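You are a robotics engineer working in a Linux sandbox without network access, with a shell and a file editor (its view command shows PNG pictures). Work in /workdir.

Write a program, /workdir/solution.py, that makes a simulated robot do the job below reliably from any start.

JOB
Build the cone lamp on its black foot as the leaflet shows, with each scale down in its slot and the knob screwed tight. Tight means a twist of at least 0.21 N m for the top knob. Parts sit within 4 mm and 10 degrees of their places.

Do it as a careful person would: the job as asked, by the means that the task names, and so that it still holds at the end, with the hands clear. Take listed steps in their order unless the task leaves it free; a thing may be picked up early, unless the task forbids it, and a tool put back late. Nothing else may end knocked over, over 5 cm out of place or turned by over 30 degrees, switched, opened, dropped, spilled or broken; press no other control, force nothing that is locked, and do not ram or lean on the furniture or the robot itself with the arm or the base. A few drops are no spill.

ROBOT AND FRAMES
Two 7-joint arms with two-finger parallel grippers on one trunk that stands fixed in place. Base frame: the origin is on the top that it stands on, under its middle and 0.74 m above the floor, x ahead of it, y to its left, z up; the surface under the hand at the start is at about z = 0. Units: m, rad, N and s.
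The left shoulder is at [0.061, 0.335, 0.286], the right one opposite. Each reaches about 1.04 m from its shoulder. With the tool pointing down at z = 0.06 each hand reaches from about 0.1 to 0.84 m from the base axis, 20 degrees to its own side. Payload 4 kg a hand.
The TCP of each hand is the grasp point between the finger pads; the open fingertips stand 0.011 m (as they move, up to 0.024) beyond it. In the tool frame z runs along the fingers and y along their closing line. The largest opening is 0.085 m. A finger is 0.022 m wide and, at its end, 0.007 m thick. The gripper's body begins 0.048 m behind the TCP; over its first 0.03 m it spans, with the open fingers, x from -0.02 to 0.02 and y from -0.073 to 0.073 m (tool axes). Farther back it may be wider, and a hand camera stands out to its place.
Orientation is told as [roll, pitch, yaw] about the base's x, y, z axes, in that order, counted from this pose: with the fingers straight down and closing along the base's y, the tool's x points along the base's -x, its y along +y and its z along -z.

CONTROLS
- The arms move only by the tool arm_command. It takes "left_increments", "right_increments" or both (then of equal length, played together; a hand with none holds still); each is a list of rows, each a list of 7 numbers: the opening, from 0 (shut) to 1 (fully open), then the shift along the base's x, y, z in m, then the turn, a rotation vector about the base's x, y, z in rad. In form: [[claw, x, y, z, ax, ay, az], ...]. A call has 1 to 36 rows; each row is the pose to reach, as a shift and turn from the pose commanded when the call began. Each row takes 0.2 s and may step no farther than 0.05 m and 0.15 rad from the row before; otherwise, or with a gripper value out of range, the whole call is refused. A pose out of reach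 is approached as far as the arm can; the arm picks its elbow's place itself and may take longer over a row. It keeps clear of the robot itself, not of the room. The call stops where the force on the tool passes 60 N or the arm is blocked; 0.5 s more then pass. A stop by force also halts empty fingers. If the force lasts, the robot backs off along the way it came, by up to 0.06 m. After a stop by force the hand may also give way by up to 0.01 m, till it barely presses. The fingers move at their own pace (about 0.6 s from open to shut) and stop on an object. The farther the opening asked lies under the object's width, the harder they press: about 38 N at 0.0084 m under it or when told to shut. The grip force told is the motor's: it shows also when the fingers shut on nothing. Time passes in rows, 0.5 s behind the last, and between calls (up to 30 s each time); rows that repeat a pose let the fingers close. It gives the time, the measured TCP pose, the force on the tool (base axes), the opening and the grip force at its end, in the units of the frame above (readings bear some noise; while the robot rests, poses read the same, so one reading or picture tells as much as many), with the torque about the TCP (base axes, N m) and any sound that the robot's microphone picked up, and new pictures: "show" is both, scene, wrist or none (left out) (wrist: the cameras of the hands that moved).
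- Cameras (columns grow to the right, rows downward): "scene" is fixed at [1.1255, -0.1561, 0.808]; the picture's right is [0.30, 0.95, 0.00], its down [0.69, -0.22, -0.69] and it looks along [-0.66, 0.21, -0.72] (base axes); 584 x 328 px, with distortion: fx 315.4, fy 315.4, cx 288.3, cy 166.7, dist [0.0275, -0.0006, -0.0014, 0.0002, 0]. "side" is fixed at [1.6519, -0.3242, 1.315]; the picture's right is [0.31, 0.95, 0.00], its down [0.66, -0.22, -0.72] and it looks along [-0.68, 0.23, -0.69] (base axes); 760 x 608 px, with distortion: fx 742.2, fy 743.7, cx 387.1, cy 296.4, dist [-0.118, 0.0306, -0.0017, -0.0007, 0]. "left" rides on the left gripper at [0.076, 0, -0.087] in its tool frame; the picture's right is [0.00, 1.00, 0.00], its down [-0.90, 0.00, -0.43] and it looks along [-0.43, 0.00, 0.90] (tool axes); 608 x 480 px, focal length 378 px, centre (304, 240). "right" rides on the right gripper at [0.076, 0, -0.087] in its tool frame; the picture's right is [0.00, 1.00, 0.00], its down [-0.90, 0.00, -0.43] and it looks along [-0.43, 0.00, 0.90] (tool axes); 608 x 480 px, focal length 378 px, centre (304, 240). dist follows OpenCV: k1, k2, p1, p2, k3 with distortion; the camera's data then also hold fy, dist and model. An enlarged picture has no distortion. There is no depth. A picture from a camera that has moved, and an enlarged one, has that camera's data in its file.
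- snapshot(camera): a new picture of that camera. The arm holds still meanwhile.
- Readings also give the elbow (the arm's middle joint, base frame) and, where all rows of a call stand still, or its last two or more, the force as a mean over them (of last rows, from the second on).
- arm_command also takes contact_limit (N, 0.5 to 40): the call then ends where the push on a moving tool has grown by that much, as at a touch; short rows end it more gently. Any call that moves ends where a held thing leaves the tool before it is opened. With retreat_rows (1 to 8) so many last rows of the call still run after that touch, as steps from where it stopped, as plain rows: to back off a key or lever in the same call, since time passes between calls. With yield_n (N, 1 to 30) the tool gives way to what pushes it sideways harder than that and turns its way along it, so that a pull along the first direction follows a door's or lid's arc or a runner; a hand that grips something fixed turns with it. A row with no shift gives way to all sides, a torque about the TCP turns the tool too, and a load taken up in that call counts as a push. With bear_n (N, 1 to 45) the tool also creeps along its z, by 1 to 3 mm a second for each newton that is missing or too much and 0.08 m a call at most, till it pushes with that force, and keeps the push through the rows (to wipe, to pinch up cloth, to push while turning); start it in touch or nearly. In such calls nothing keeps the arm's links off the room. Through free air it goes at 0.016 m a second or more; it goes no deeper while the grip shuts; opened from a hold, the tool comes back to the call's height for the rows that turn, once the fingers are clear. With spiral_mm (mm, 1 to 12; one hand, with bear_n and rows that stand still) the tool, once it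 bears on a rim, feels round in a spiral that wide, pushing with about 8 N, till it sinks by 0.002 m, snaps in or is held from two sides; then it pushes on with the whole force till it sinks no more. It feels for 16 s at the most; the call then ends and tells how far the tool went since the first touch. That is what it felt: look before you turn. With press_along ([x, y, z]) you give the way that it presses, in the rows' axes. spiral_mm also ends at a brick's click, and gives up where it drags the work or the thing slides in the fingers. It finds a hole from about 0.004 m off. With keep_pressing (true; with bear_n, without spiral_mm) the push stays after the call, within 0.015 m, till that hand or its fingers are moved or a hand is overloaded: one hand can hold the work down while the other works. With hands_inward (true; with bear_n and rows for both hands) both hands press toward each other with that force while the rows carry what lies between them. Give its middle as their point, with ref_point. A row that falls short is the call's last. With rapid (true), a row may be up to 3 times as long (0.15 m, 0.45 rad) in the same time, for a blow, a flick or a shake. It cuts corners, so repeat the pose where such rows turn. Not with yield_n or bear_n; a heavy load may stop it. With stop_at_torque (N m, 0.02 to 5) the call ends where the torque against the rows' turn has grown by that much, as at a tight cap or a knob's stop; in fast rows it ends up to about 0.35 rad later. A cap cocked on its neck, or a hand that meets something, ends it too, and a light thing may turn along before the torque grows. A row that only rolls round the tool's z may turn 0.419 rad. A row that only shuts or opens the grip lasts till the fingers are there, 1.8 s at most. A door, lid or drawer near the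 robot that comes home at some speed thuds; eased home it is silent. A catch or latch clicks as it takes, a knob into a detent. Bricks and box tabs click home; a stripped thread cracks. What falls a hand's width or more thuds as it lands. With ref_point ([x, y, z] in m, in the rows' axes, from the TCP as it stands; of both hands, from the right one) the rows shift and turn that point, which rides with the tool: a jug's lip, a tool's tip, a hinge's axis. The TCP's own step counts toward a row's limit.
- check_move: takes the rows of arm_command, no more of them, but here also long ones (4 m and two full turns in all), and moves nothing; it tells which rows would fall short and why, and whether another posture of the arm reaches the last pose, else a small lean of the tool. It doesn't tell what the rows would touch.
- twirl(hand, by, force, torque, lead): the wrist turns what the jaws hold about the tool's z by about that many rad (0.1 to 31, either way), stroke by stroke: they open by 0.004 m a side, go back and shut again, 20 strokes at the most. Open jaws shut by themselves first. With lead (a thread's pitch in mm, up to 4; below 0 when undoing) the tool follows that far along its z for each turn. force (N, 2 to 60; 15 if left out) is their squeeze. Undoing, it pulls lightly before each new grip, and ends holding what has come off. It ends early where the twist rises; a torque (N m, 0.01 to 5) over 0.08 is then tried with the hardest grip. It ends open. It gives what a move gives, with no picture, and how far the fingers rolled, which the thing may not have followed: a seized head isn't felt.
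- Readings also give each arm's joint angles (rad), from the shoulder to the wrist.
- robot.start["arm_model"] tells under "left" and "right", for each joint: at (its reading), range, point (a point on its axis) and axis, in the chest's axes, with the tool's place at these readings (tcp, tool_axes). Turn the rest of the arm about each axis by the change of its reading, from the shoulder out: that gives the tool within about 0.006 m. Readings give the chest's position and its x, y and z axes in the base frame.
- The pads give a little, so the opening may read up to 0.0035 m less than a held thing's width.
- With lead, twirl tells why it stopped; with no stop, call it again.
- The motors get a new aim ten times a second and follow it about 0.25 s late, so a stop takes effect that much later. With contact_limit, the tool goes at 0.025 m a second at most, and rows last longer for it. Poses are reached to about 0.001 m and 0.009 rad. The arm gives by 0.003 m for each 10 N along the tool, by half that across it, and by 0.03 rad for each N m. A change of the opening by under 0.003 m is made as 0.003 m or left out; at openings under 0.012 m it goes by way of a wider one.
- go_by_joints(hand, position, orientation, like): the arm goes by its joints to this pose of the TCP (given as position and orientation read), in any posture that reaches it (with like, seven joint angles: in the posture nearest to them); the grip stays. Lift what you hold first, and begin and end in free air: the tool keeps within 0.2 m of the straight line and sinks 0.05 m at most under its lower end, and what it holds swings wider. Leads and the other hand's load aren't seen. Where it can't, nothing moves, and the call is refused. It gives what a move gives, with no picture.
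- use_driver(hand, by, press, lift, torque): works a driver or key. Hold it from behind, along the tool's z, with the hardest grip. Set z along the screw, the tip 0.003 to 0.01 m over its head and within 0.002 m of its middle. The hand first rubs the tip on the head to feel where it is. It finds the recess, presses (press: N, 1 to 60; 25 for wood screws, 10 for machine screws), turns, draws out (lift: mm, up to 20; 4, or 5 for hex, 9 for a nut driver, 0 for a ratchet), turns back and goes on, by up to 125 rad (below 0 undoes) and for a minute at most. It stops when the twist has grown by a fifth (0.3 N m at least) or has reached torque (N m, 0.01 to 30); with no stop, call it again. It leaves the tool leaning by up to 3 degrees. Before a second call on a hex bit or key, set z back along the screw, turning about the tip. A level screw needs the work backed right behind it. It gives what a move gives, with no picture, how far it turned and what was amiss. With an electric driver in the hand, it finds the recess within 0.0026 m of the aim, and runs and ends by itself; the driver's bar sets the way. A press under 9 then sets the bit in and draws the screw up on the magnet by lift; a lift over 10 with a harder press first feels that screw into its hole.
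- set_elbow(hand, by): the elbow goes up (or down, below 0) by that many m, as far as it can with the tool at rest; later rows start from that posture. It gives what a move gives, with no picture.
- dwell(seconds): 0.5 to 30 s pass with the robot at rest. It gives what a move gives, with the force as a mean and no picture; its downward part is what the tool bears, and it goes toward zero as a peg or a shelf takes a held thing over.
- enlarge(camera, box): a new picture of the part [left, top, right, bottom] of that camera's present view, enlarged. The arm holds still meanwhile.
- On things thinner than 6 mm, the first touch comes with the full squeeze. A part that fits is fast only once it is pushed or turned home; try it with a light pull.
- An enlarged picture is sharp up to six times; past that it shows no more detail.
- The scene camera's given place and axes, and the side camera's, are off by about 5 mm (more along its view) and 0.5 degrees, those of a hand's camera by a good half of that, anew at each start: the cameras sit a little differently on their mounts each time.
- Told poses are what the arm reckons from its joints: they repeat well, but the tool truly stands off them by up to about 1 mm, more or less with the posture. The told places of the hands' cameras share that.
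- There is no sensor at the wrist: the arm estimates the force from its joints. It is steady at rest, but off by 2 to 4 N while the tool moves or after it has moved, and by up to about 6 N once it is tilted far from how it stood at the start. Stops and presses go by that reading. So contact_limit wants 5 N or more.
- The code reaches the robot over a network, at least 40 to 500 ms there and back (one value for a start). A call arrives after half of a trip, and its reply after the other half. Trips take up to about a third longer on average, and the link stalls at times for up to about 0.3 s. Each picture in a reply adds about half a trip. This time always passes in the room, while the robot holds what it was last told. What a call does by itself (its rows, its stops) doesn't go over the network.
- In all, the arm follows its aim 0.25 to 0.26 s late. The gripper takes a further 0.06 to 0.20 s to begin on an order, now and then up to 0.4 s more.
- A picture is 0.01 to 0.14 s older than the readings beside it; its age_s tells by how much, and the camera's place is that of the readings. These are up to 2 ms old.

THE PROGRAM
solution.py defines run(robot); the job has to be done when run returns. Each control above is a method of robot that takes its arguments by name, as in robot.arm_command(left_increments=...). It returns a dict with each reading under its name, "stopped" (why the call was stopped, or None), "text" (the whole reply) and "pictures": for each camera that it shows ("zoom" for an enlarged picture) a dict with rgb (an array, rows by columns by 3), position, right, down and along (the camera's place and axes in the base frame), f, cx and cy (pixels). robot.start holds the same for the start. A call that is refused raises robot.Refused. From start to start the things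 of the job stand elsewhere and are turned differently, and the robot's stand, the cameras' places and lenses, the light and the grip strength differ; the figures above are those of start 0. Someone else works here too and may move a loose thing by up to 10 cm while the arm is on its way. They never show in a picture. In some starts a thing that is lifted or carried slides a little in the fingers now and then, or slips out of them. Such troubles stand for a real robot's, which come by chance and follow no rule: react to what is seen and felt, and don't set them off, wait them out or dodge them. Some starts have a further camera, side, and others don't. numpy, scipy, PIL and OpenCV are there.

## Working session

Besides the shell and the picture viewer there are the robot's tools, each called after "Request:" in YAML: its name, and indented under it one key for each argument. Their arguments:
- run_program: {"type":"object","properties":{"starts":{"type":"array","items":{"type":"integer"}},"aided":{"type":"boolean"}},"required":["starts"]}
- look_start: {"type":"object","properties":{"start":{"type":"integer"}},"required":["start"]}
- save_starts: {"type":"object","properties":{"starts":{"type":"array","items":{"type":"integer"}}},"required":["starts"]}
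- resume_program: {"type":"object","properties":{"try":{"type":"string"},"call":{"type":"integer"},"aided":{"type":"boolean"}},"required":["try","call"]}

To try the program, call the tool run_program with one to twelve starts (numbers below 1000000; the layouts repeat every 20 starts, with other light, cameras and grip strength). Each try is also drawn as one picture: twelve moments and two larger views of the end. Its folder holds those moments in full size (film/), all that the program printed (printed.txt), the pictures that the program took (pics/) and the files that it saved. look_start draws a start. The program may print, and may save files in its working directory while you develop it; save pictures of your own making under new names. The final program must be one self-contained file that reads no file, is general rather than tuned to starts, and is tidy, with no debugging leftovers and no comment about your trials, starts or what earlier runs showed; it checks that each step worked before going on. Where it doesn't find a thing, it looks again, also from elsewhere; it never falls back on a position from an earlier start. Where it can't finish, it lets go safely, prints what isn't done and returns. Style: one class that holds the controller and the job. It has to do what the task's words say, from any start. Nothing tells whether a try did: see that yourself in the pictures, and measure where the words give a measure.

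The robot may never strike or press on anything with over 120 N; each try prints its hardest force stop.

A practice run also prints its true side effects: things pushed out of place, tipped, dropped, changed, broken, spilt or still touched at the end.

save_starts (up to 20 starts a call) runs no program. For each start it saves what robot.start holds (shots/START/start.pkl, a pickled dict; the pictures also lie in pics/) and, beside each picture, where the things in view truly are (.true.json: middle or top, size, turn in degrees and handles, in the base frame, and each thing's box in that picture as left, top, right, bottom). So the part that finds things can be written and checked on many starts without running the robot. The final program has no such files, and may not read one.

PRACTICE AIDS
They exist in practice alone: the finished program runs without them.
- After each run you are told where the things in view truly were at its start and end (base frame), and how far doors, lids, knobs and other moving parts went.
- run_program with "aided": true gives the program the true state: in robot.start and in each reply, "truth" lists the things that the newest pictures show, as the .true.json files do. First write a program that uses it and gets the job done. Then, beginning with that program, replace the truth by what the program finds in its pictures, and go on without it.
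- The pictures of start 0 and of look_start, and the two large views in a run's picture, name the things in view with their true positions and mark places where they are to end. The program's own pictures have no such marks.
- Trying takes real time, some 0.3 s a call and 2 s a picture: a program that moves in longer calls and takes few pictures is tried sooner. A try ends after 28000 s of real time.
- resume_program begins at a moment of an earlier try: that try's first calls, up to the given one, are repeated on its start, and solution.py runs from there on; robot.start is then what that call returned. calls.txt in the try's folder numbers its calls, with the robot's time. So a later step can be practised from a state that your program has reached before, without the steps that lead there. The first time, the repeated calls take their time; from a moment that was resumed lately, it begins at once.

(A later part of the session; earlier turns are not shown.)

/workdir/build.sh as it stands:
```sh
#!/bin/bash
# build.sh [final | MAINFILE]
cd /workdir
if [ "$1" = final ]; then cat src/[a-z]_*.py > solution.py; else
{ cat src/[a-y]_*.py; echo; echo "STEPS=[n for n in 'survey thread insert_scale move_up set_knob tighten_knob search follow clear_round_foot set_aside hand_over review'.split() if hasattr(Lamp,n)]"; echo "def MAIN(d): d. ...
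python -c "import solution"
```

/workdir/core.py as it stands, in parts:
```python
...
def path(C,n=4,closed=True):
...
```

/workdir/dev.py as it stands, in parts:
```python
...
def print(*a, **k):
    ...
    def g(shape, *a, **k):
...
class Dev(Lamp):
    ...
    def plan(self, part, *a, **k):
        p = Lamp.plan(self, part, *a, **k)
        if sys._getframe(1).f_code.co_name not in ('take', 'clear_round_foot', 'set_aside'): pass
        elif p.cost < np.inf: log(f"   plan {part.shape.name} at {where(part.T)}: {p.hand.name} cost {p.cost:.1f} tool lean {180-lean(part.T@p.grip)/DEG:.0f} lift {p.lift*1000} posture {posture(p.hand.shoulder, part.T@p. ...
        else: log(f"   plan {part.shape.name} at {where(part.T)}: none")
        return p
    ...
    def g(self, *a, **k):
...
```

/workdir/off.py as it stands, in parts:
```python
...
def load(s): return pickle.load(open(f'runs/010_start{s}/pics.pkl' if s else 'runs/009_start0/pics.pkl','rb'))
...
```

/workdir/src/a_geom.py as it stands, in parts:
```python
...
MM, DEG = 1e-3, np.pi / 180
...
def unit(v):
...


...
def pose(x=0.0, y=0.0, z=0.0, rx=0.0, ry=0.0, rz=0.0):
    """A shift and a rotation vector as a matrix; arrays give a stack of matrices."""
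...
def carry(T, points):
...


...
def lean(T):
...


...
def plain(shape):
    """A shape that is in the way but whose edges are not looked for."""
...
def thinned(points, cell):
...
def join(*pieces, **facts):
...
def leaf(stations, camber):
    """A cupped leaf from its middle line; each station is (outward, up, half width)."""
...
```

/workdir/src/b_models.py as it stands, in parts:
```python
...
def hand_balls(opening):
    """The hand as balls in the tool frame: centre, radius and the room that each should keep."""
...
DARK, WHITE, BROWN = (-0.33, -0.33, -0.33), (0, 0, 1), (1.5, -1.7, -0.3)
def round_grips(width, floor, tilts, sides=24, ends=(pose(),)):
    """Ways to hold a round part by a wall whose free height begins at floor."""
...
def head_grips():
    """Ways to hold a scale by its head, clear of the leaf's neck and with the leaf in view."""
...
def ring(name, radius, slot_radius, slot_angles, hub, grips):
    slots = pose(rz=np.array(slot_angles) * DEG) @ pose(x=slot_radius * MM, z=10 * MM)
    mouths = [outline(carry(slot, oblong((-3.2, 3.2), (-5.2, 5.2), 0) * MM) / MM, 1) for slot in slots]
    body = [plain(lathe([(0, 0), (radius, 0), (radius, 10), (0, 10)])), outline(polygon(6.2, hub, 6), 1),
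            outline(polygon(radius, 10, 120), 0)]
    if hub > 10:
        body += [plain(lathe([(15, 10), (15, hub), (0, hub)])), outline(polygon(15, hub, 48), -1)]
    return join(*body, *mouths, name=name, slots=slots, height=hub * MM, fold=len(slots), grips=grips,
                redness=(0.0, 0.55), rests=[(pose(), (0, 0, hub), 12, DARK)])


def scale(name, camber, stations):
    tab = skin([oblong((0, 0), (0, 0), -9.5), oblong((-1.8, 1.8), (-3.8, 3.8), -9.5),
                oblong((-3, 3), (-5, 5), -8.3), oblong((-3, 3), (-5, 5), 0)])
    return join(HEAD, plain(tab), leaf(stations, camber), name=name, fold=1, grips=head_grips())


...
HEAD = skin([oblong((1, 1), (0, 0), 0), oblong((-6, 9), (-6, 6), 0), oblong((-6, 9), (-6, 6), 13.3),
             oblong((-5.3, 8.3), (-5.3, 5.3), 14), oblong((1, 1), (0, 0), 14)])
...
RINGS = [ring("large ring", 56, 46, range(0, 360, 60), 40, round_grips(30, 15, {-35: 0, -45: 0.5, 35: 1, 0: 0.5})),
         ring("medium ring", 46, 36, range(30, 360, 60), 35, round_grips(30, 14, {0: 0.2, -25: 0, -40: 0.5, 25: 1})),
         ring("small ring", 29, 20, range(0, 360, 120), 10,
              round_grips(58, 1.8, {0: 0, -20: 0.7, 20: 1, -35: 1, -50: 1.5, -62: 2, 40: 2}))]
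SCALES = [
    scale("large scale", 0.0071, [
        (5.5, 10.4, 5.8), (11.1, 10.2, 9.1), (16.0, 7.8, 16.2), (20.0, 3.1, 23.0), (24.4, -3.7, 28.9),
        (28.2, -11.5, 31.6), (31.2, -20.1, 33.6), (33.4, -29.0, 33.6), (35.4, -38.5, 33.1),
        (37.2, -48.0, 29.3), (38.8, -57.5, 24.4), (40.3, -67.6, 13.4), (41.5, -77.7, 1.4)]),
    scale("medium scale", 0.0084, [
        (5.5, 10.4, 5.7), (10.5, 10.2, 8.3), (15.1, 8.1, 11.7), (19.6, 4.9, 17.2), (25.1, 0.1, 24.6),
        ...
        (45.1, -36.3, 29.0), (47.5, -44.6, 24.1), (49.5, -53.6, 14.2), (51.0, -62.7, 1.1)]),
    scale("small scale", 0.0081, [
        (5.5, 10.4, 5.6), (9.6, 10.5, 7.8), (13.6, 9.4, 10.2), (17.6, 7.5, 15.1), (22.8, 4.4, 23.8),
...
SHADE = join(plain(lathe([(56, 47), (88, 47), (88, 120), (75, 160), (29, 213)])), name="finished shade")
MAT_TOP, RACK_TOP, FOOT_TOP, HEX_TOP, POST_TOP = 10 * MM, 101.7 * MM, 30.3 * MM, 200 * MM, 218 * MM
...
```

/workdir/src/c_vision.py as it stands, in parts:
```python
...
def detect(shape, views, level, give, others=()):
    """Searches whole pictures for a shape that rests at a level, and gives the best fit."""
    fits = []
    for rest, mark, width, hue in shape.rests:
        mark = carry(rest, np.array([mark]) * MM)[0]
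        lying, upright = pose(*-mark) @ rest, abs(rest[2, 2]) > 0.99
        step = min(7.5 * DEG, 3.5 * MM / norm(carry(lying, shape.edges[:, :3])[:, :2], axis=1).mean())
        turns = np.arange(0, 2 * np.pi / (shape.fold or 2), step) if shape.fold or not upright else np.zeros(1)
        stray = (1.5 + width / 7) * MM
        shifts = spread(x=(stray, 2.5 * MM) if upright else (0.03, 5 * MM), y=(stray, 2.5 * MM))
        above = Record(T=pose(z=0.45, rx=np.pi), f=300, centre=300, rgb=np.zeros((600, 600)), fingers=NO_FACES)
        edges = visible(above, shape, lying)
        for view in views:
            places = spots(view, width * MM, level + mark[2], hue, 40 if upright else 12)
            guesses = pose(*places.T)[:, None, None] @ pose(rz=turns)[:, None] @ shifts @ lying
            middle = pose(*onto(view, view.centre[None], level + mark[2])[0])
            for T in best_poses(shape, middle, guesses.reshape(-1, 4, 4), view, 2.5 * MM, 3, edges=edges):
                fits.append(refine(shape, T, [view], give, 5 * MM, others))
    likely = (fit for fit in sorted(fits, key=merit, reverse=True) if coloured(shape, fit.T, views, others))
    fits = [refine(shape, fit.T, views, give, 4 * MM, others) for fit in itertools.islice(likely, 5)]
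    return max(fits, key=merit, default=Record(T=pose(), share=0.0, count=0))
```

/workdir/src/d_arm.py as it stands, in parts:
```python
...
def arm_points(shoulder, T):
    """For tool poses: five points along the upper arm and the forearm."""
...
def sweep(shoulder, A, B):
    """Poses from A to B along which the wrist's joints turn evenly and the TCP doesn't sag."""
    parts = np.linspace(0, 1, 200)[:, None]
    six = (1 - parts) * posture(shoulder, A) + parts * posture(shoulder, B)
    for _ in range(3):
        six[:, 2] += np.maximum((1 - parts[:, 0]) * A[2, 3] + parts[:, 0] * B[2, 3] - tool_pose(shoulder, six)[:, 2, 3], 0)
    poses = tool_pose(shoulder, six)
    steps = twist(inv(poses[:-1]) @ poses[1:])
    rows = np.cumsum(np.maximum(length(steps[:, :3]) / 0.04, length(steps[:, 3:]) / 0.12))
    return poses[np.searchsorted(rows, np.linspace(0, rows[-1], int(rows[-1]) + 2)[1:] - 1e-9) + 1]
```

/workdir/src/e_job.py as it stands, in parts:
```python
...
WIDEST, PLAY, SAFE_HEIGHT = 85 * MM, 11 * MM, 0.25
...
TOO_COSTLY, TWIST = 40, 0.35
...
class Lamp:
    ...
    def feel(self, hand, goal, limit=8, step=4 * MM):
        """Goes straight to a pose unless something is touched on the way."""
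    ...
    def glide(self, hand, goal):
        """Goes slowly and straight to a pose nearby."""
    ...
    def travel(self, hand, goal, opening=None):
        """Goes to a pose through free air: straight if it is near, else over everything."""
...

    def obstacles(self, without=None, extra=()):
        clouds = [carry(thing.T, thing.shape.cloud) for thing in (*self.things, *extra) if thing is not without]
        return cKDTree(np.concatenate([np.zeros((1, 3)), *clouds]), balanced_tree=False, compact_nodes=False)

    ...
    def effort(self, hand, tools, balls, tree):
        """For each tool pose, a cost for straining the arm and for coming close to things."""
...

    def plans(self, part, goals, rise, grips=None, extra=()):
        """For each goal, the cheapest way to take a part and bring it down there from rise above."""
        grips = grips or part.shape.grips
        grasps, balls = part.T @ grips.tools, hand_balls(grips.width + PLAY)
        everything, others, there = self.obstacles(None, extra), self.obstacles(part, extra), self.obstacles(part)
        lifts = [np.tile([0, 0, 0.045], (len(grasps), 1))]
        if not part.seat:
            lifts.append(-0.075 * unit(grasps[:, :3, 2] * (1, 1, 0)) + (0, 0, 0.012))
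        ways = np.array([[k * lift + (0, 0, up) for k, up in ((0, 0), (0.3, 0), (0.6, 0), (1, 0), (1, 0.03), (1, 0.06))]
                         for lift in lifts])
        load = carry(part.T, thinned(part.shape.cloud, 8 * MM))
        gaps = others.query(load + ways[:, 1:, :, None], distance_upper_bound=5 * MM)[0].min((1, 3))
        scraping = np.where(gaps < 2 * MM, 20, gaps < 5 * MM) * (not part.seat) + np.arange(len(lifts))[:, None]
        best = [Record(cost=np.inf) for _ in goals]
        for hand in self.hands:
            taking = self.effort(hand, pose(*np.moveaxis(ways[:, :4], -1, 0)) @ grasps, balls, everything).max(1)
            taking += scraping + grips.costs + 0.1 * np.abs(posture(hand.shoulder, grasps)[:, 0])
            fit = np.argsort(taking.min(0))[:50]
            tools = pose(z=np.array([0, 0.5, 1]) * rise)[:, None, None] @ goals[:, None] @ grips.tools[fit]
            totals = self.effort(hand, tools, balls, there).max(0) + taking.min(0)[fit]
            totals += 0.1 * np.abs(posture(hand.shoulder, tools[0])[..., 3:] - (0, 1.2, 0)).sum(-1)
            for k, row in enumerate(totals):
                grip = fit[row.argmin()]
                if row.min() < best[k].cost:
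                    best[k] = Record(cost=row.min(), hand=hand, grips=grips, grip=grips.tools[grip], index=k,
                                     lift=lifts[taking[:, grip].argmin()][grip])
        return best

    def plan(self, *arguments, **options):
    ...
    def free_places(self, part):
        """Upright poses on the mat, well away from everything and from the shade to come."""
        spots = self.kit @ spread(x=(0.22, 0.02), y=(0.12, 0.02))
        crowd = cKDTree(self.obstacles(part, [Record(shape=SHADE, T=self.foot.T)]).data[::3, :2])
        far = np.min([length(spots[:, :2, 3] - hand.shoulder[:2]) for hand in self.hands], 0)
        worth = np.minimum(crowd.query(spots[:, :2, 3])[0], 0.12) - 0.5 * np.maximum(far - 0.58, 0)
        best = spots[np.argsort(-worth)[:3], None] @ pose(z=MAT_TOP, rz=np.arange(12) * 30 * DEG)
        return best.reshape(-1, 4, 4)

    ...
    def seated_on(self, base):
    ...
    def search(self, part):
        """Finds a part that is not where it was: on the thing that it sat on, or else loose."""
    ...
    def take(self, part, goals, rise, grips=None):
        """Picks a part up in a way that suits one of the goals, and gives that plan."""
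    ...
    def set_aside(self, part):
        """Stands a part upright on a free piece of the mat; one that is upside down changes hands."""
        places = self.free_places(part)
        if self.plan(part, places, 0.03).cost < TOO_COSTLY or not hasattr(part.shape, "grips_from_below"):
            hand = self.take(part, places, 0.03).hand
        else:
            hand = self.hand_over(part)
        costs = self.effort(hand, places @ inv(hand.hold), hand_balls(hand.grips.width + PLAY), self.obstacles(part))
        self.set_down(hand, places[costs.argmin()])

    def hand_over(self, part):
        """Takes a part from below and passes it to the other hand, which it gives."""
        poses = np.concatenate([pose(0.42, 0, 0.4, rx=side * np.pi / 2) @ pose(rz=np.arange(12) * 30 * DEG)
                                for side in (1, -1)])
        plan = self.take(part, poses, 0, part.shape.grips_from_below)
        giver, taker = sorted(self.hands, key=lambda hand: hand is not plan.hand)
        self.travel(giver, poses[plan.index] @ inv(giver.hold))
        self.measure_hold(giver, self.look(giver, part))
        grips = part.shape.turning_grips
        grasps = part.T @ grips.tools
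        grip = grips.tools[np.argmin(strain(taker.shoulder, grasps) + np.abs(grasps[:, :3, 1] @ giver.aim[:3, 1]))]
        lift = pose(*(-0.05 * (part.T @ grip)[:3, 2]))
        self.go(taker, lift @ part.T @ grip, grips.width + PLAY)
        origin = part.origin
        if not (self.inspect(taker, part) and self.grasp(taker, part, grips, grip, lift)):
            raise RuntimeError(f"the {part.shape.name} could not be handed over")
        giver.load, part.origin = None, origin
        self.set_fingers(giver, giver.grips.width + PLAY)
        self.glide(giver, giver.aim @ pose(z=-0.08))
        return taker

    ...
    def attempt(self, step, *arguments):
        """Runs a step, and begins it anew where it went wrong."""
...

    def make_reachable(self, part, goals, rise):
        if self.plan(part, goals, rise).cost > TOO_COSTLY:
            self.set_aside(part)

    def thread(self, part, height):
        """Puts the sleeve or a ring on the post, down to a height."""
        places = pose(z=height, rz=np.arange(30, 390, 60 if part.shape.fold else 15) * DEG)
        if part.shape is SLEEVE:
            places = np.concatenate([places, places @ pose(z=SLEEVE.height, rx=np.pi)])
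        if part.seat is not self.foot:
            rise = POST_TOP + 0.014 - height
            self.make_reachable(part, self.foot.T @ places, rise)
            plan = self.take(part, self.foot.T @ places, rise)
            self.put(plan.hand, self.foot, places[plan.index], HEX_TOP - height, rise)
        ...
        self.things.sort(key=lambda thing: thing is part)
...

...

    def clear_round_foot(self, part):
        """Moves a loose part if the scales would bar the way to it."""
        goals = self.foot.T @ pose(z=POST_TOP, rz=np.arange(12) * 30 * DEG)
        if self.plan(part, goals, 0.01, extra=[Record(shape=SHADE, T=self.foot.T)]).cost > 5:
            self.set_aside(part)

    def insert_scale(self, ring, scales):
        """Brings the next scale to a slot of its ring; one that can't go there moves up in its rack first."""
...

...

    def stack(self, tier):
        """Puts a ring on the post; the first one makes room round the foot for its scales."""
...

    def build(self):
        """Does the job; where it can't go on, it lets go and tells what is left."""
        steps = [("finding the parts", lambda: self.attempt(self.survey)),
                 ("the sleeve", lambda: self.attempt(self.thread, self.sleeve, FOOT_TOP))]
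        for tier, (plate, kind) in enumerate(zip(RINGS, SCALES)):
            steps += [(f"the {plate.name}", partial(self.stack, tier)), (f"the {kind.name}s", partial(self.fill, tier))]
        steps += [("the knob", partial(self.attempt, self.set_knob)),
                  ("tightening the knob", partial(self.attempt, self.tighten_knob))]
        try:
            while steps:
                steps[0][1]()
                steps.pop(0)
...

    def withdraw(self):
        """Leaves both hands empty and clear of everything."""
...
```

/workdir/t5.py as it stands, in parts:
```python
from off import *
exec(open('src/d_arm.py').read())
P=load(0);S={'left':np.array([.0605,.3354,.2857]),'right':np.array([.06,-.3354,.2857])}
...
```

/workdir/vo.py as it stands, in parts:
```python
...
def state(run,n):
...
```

```bash
cd /workdir && ls runs/024_start13/state*; python - <<'EOF'
import json,glob
for s in (13,17):
    seen={}
    for f in sorted(glob.glob(f'/workdir/shots/{s}/pics/*.true.json')):
        for x in json.load(open(f))['things']:
            if 'scale' not in x['name']: seen[x['name']]=(x['centre'],x.get('tilt'))
    print(s,seen)
EOF
cat > t8.py <<'EOF'
from vo import *
import time
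def test(d,label):
  p=d.rings[2]
  tilts=list(range(-70,-18,4))
  grips=round_grips(58,1.8,{t:0 for t in tilts},72); grasps=p.T@grips.tools; ev=d.obstacles()
  balls=hand_balls(grips.width+PLAY)
  for h in d.hands:
    lift=-0.075*unit(grasps[:,:3,2]*(1,1,0))+(0,0,.012)
    e=np.array([d.effort(h,pose(*(k*lift).T)@grasps,balls,ev) for k in(0,.3,.6,1)])
    o=np.argsort(e.max(0))[:8]
    for i in o:
        if e[:,i].max()>58: continue
        c=carry(grasps[i],balls[:,:3]); g=ev.query(c)[0]-balls[:,3]; k=np.argmin(g/balls[:,4])
        ga=ev.query(arm_points(h.shoulder,grasps[i]))[0].min()
        dk=inv(d.kit)[:3,:3]@grasps[i][:3,2]
        print(label,h.name,e[:,i].round(1),'lean',round(180-lean(grasps[i])/DEG),'kit az',round(np.arctan2(dk[1],dk[0])/DEG),'ball',(balls[k,:3]*1000).round(),'gap',round(g[k]*1000,1),'arm',round(ga*1000))
f=sorted(glob.glob('runs/024_start13/state*.pkl'),key=lambda p:int(p.split('state')[-1][:-4]))[0]
d=state('024_start13',int(f.split('state')[-1][:-4]))
test(d,'13')
d.rings[2].T=pose(.329,.053,.01); d.rings[1].T=pose(.572,-.165,.01)
d.things=[t for t in d.things if t is not d.sleeve and t is not d.knob]
test(d,'17')
EOF
python t8.py
```

```text
runs/024_start13/state107.pkl
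runs/024_start13/state124.pkl
runs/024_start13/state162.pkl
runs/024_start13/state194.pkl
runs/024_start13/state217.pkl
runs/024_start13/state239.pkl
runs/024_start13/state263.pkl
runs/024_start13/state287.pkl
runs/024_start13/state307.pkl
runs/024_start13/state329.pkl
runs/024_start13/state356.pkl
runs/024_start13/state380.pkl
runs/024_start13/state402.pkl
runs/024_start13/state431.pkl
runs/024_start13/state454.pkl
runs/024_start13/state477.pkl
runs/024_start13/state501.pkl
runs/024_start13/state538.pkl
runs/024_start13/state55.pkl
runs/024_start13/state574.pkl
runs/024_start13/state610.pkl
runs/024_start13/state80.pkl
13 {'light sleeve': ([0.635, 0.069, 0.052], 0), 'large lamp ring': ([0.651, -0.064, 0.029], 0), 'medium lamp ring': ([0.541, -0.173, 0.027], 0), 'small lamp ring': ([0.409, 0.124, 0.014], 0)}
17 {'light sleeve': ([0.54, 0.013, 0.052], 0), 'large lamp ring': ([0.651, -0.064, 0.029], 0), 'medium lamp ring': ([0.572, -0.165, 0.027], 0), 'small lamp ring': ([0.329, 0.053, 0.014], 0)}
13 left [57.7  0.7  0.7  1.1] lean 42 kit az 178 ball [  7. -50. -29.] gap -1.1 arm 185
13 right [0.6 0.5 0.5 0.5] lean 50 kit az 178 ball [  7. -50. -29.] gap 5.2 arm 77
13 right [1.1 1.1 1.  1. ] lean 54 kit az 178 ball [-42. -14. -95.] gap 12.8 arm 71
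13 right [1.2 1.2 1.2 1.4] lean 50 kit az -177 ball [  7.  50. -29.] gap 3.0 arm 71
13 right [2.  1.9 1.8 1.8] lean 58 kit az 178 ball [-42. -14. -95.] gap 6.7 arm 65
13 right [2.  2.  2.1 2.3] lean 54 kit az -177 ball [  7.  50. -29.] gap 6.3 arm 65
13 right [2.3 0.2 0.2 0.1] lean 46 kit az 178 ball [  7. -50. -29.] gap 1.9 arm 82
13 right [3.1 3.  3.2 3.4] lean 58 kit az -177 ball [-42. -14. -95.] gap 14.2 arm 59
13 right [3.6 3.  2.9 2.7] lean 62 kit az 178 ball [-42. -14. -95.] gap 1.5 arm 59
```

```bash
cd /workdir && python - <<'EOF'
def sub(path, old, new, n=1):
    s=open(path).read(); assert s.count(old)>=1, (path, old); assert n==0 or s.count(old)==n, (path, old, s.count(old)); open(path,'w').write(s.replace(old,new))
B,C,D,E='src/b_models.py','src/c_vision.py','src/d_arm.py','src/e_job.py'
sub(B,"round_grips(58, 1.8, {0: 0, -20: 0.7, 20: 1, -35: 1, -50: 1.5, -62: 2, 40: 2}))]","round_grips(58, 1.8, {0: 0, -20: 0.7, 20: 1, -35: 1, -48: 1.5, -55: 1.7, -62: 2, 40: 2}, 36))]")
sub(B,"redness=(0.0, 0.55), rests=[(pose(), (0, 0, hub), 12, DARK)])","redness=(0.0, 0.55), rests=[(pose(), (0, 0, hub), 12, DARK)],\n                touches=round_grips(0, hub + 4, {0: 0, -20: 0, -40: 0, 30: 0}, 12).tools)")
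sub(E,'''    def obstacles(self, without=None, extra=()):
        clouds = [carry(thing.T, thing.shape.cloud) for thing in (*self.things, *extra) if thing is not without]''','''    def obstacles(self, without=None, scene=None):
        clouds = [carry(thing.T, thing.shape.cloud) for thing in scene or self.things if thing is not without]''')
sub(E,"def plans(self, part, goals, rise, grips=None, extra=()):","def plans(self, part, goals, rise, grips=None, scene=None):")
sub(E,"self.obstacles(None, extra), self.obstacles(part, extra), self.obstacles(part)","self.obstacles(None, scene), self.obstacles(part, scene), self.obstacles(part)")
sub(E,"self.obstacles(part, [Record(shape=SHADE, T=self.foot.T)])","self.obstacles(part, [*self.things, Record(shape=SHADE, T=self.foot.T)])")
sub(E,'''        """Moves a loose part if the scales would bar the way to it."""
        goals = self.foot.T @ pose(z=POST_TOP, rz=np.arange(12) * 30 * DEG)
        if self.plan(part, goals, 0.01, extra=[Record(shape=SHADE, T=self.foot.T)]).cost > 5:''','''        """Moves a loose part if the scales would bar the way to it."""
        goals = self.foot.T @ pose(z=POST_TOP, rz=np.arange(12) * 30 * DEG)
        later = [thing for thing in self.things if thing is not self.sleeve and thing is not self.rings[0]]
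        if self.plan(part, goals, 0.01, scene=[*later, Record(shape=SHADE, T=self.foot.T)]).cost > 5:''')
sub(E,'''        if self.plan(part, places, 0.03).cost < TOO_COSTLY or not hasattr(part.shape, "grips_from_below"):
            hand = self.take(part, places, 0.03).hand
        else:
            hand = self.hand_over(part)
''','''        barred = self.plan(part, places, 0.03).cost > TOO_COSTLY
        if barred and hasattr(part.shape, "touches"):
            return self.drag(part, places)
        if barred and hasattr(part.shape, "grips_from_below"):
            hand = self.hand_over(part)
        else:
            hand = self.take(part, places, 0.03).hand
''')
sub(E,'''    def hand_over(self, part):''','''    def drag(self, part, places):
        """Draws a ring with the shut fingertips to where it can be taken."""
        start, others, choices = part.T, self.obstacles(part), []
        load = carry(start, thinned(part.shape.cloud, 8 * MM))
        for way in pose(rz=np.arange(18) * 20 * DEG)[:, :3, 0]:
            if others.query(load + np.outer((0.02, 0.035, 0.05), way)[:, None])[0].min() > 4 * MM:
                part.T = pose(*(0.05 * way)) @ start
                onward = self.plan(part, places, 0.03).cost
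                shifts = np.outer(way, (0.011, 0.011, 0.036, 0.061, 0.061)) + np.outer((0, 0, 0.025), (1, 0, 0, 0, 1))
                paths = pose(*shifts)[:, None] @ start @ part.shape.touches
                for hand in self.hands:
                    costs = onward + self.effort(hand, paths, hand_balls(0), others).max(0)
                    choices.append(Record(cost=costs.min(), hand=hand, path=paths[:, costs.argmin()], end=part.T))
        part.T, best = start, min(choices, key=lambda choice: choice.cost, default=Record(cost=np.inf))
        if best.cost > TOO_COSTLY:
            raise RuntimeError(f"there is no way to take the {part.shape.name}")
        self.travel(best.hand, best.path[0], 0)
        if not self.feel(best.hand, pose(z=-0.01) @ best.path[1], 7, 2 * MM):
            self.glide(best.hand, best.end @ inv(start) @ best.hand.aim)
            part.T = best.end
        self.glide(best.hand, pose(z=0.025) @ best.hand.aim)
        self.search(part)

    def hand_over(self, part):''')
sub(E,'''        if self.plan(part, goals, rise).cost > TOO_COSTLY:
            self.set_aside(part)
''','''        for _ in range(3):
            if self.plan(part, goals, rise).cost < TOO_COSTLY:
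                return
            self.set_aside(part)
''')
s=open(E).read()
a=s.index("    def clear_round_foot("); b=s.index("    def insert_scale(")
s=s[:a]+'''    def clear_round_foot(self):
        """Moves the loose parts to which the scales would bar the way."""
        goals = self.foot.T @ pose(z=POST_TOP, rz=np.arange(12) * 30 * DEG)
        later = [thing for thing in self.things if thing is not self.sleeve and thing is not self.rings[0]]
        for part in (*self.rings[1:], self.knob):
            self.make_reachable(part, goals, 0.01, 5, [*later, Record(shape=SHADE, T=self.foot.T)])

'''+s[b:]
a=s.index("    def make_reachable("); b=s.index("    def thread(")
s=s[:a]+'''    def make_reachable(self, part, goals, rise, limit=TOO_COSTLY, scene=None):
        for bound in (limit, limit, TOO_COSTLY):
            if self.plan(part, goals, rise, scene=scene).cost < bound:
                return
            self.set_aside(part)

'''+s[b:]
a=s.index("    def stack("); b=s.index("        try:\n            while steps")
s=s[:a]+'''    def build(self):
        """Does the job; where it can't go on, it lets go and tells what is left."""
        steps = [("finding the parts", partial(self.attempt, self.survey)),
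                 ("making room", partial(self.attempt, self.clear_round_foot)),
                 ("the sleeve", lambda: self.attempt(self.thread, self.sleeve))]
        for tier, (plate, kind) in enumerate(zip(RINGS, SCALES)):
            steps += [(f"the {plate.name}", lambda tier=tier: self.attempt(self.thread, self.rings[tier])),
                      (f"the {kind.name}s", partial(self.fill, tier))]
        steps += [("the knob", partial(self.attempt, self.set_knob)),
                  ("tightening the knob", partial(self.attempt, self.tighten_knob))]
'''+s[b:]
open(E,'w').write(s)
sub(E,'''    def thread(self, part, height):
        """Puts the sleeve or a ring on the post, down to a height."""
''','''    def thread(self, part):
        """Puts the sleeve or a ring on the post, down to what is there already."""
        height = FOOT_TOP + sum(below.shape.height for below in self.seated_on(self.foot) if below is not part)
''')
sub('build.sh',"set_aside hand_over","set_aside drag hand_over")
sub('dev.py',"('take', 'clear_round_foot', 'set_aside')","('take', 'make_reachable', 'set_aside')")
EOF
./build.sh; cat > t9.py <<'EOF'
from vo import *
from scipy.spatial import ConvexHull
for S in SCALES:
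    P=np.concatenate([S.faces.reshape(-1,3)])
    F=S.faces; A=norm(np.cross(F[:,1]-F[:,0],F[:,2]-F[:,0]),axis=1)/2; C=F.mean(1)
    leafm=(C[:,0]>0.0092)
    for t in (0.001,0.002):
        m1=A[leafm].sum()*t; c1=(C[leafm]*A[leafm,None]).sum(0)/A[leafm].sum()
        m2=15*12*14e-9+6*10*9.5e-9; com=(m1*c1+m2*np.array([.001,0,.004]))/(m1+m2)
        H=ConvexHull(P); out=[]
        for eq,tri in zip(H.equations,H.simplices):
            d=-(eq[:3]@com+eq[3]); q=com+d*eq[:3]; a,b,c=P[tri]
            w=np.linalg.lstsq(np.c_[b-a,c-a],q-a,rcond=None)[0]
            if w.min()>=-1e-6 and w.sum()<=1+1e-6: out.append((round(d*1000,1),eq[:3].round(2).tolist(),round(norm(np.cross(b-a,c-a))/2e-6)))
        print(S.name,t,(com*1000).round(1),sorted(out)[:8])
EOF
python t9.py
```

```text
large scale 0.001 [ 18.4  -0.  -16.1] [(np.float64(10.7), [0.94, -0.07, 0.33], 48), (np.float64(10.7), [0.94, 0.07, 0.33], 48), (np.float64(10.8), [0.9, -0.07, 0.43], 45), (np.float64(10.8), [0.9, 0.07, 0.43], 45), (np.float64(13.8), [-0.84, -0.0, -0.54], 412)]
large scale 0.002 [ 22.6  -0.  -20.9] [(np.float64(8.4), [0.94, -0.07, 0.33], 48), (np.float64(8.4), [0.94, 0.07, 0.33], 48), (np.float64(14.8), [-0.84, -0.0, -0.54], 412)]
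medium scale 0.001 [ 20.4  -0.  -11. ] [(np.float64(10.9), [0.75, -0.07, 0.66], 32), (np.float64(10.9), [0.75, 0.07, 0.66], 32), (np.float64(14.7), [-0.71, -0.0, -0.7], 383)]
medium scale 0.002 [ 25.7  -0.  -15.2] [(np.float64(9.0), [0.83, -0.08, 0.56], 39), (np.float64(9.0), [0.83, 0.08, 0.56], 39), (np.float64(15.5), [-0.71, -0.0, -0.7], 383), (np.float64(16.0), [-0.67, -0.26, -0.69], 878), (np.float64(16.0), [-0.67, 0.26, -0.69], 878)]
small scale 0.001 [18.9 -0.  -4.7] [(np.float64(9.6), [0.6, -0.06, 0.8], 25), (np.float64(9.6), [0.6, 0.06, 0.8], 25), (np.float64(14.2), [-0.48, -0.0, -0.88], 246)]
small scale 0.002 [24.5 -0.  -7.4] [(np.float64(8.1), [0.68, -0.08, 0.73], 32), (np.float64(8.1), [0.68, 0.08, 0.73], 32), (np.float64(14.5), [-0.48, -0.0, -0.88], 246)]
```

```bash
cd /workdir && python - <<'EOF'
def sub(path, old, new, n=1):
    s=open(path).read(); assert s.count(old)>=1, (path, old); assert n==0 or s.count(old)==n, (path, old, s.count(old)); open(path,'w').write(s.replace(old,new))
B,C,D,E='src/b_models.py','src/c_vision.py','src/d_arm.py','src/e_job.py'
sub(B,"def scale(name, camber, stations):","def scale(name, pitches, camber, stations):")
sub(B,'''    return join(HEAD, plain(tab), leaf(stations, camber), name=name, fold=1, grips=head_grips())''','''    shape = join(HEAD, plain(tab), leaf(stations, camber), name=name, fold=1, grips=head_grips())
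    shape.rests = [(pose(z=-carry(T, shape.cloud)[:, 2].min()) @ T, (1.5, 0, 7), 14, DARK)
                   for T in pose(ry=np.array(pitches) * DEG)]
    return shape''')
sub(B,'scale("large scale", 0.0071','scale("large scale", (-57, 112), 0.0071')
sub(B,'scale("medium scale", 0.0084','scale("medium scale", (-45, 128), 0.0084')
sub(B,'scale("small scale", 0.0081','scale("small scale", (-29, 140), 0.0081')
sub(C,"lying, upright = pose(*-mark) @ rest, abs(rest[2, 2]) > 0.99","lying, upright = pose(*-mark) @ rest, shape.fold or abs(rest[2, 2]) > 0.99")
EOF
./build.sh
```

```text
(no output)
```

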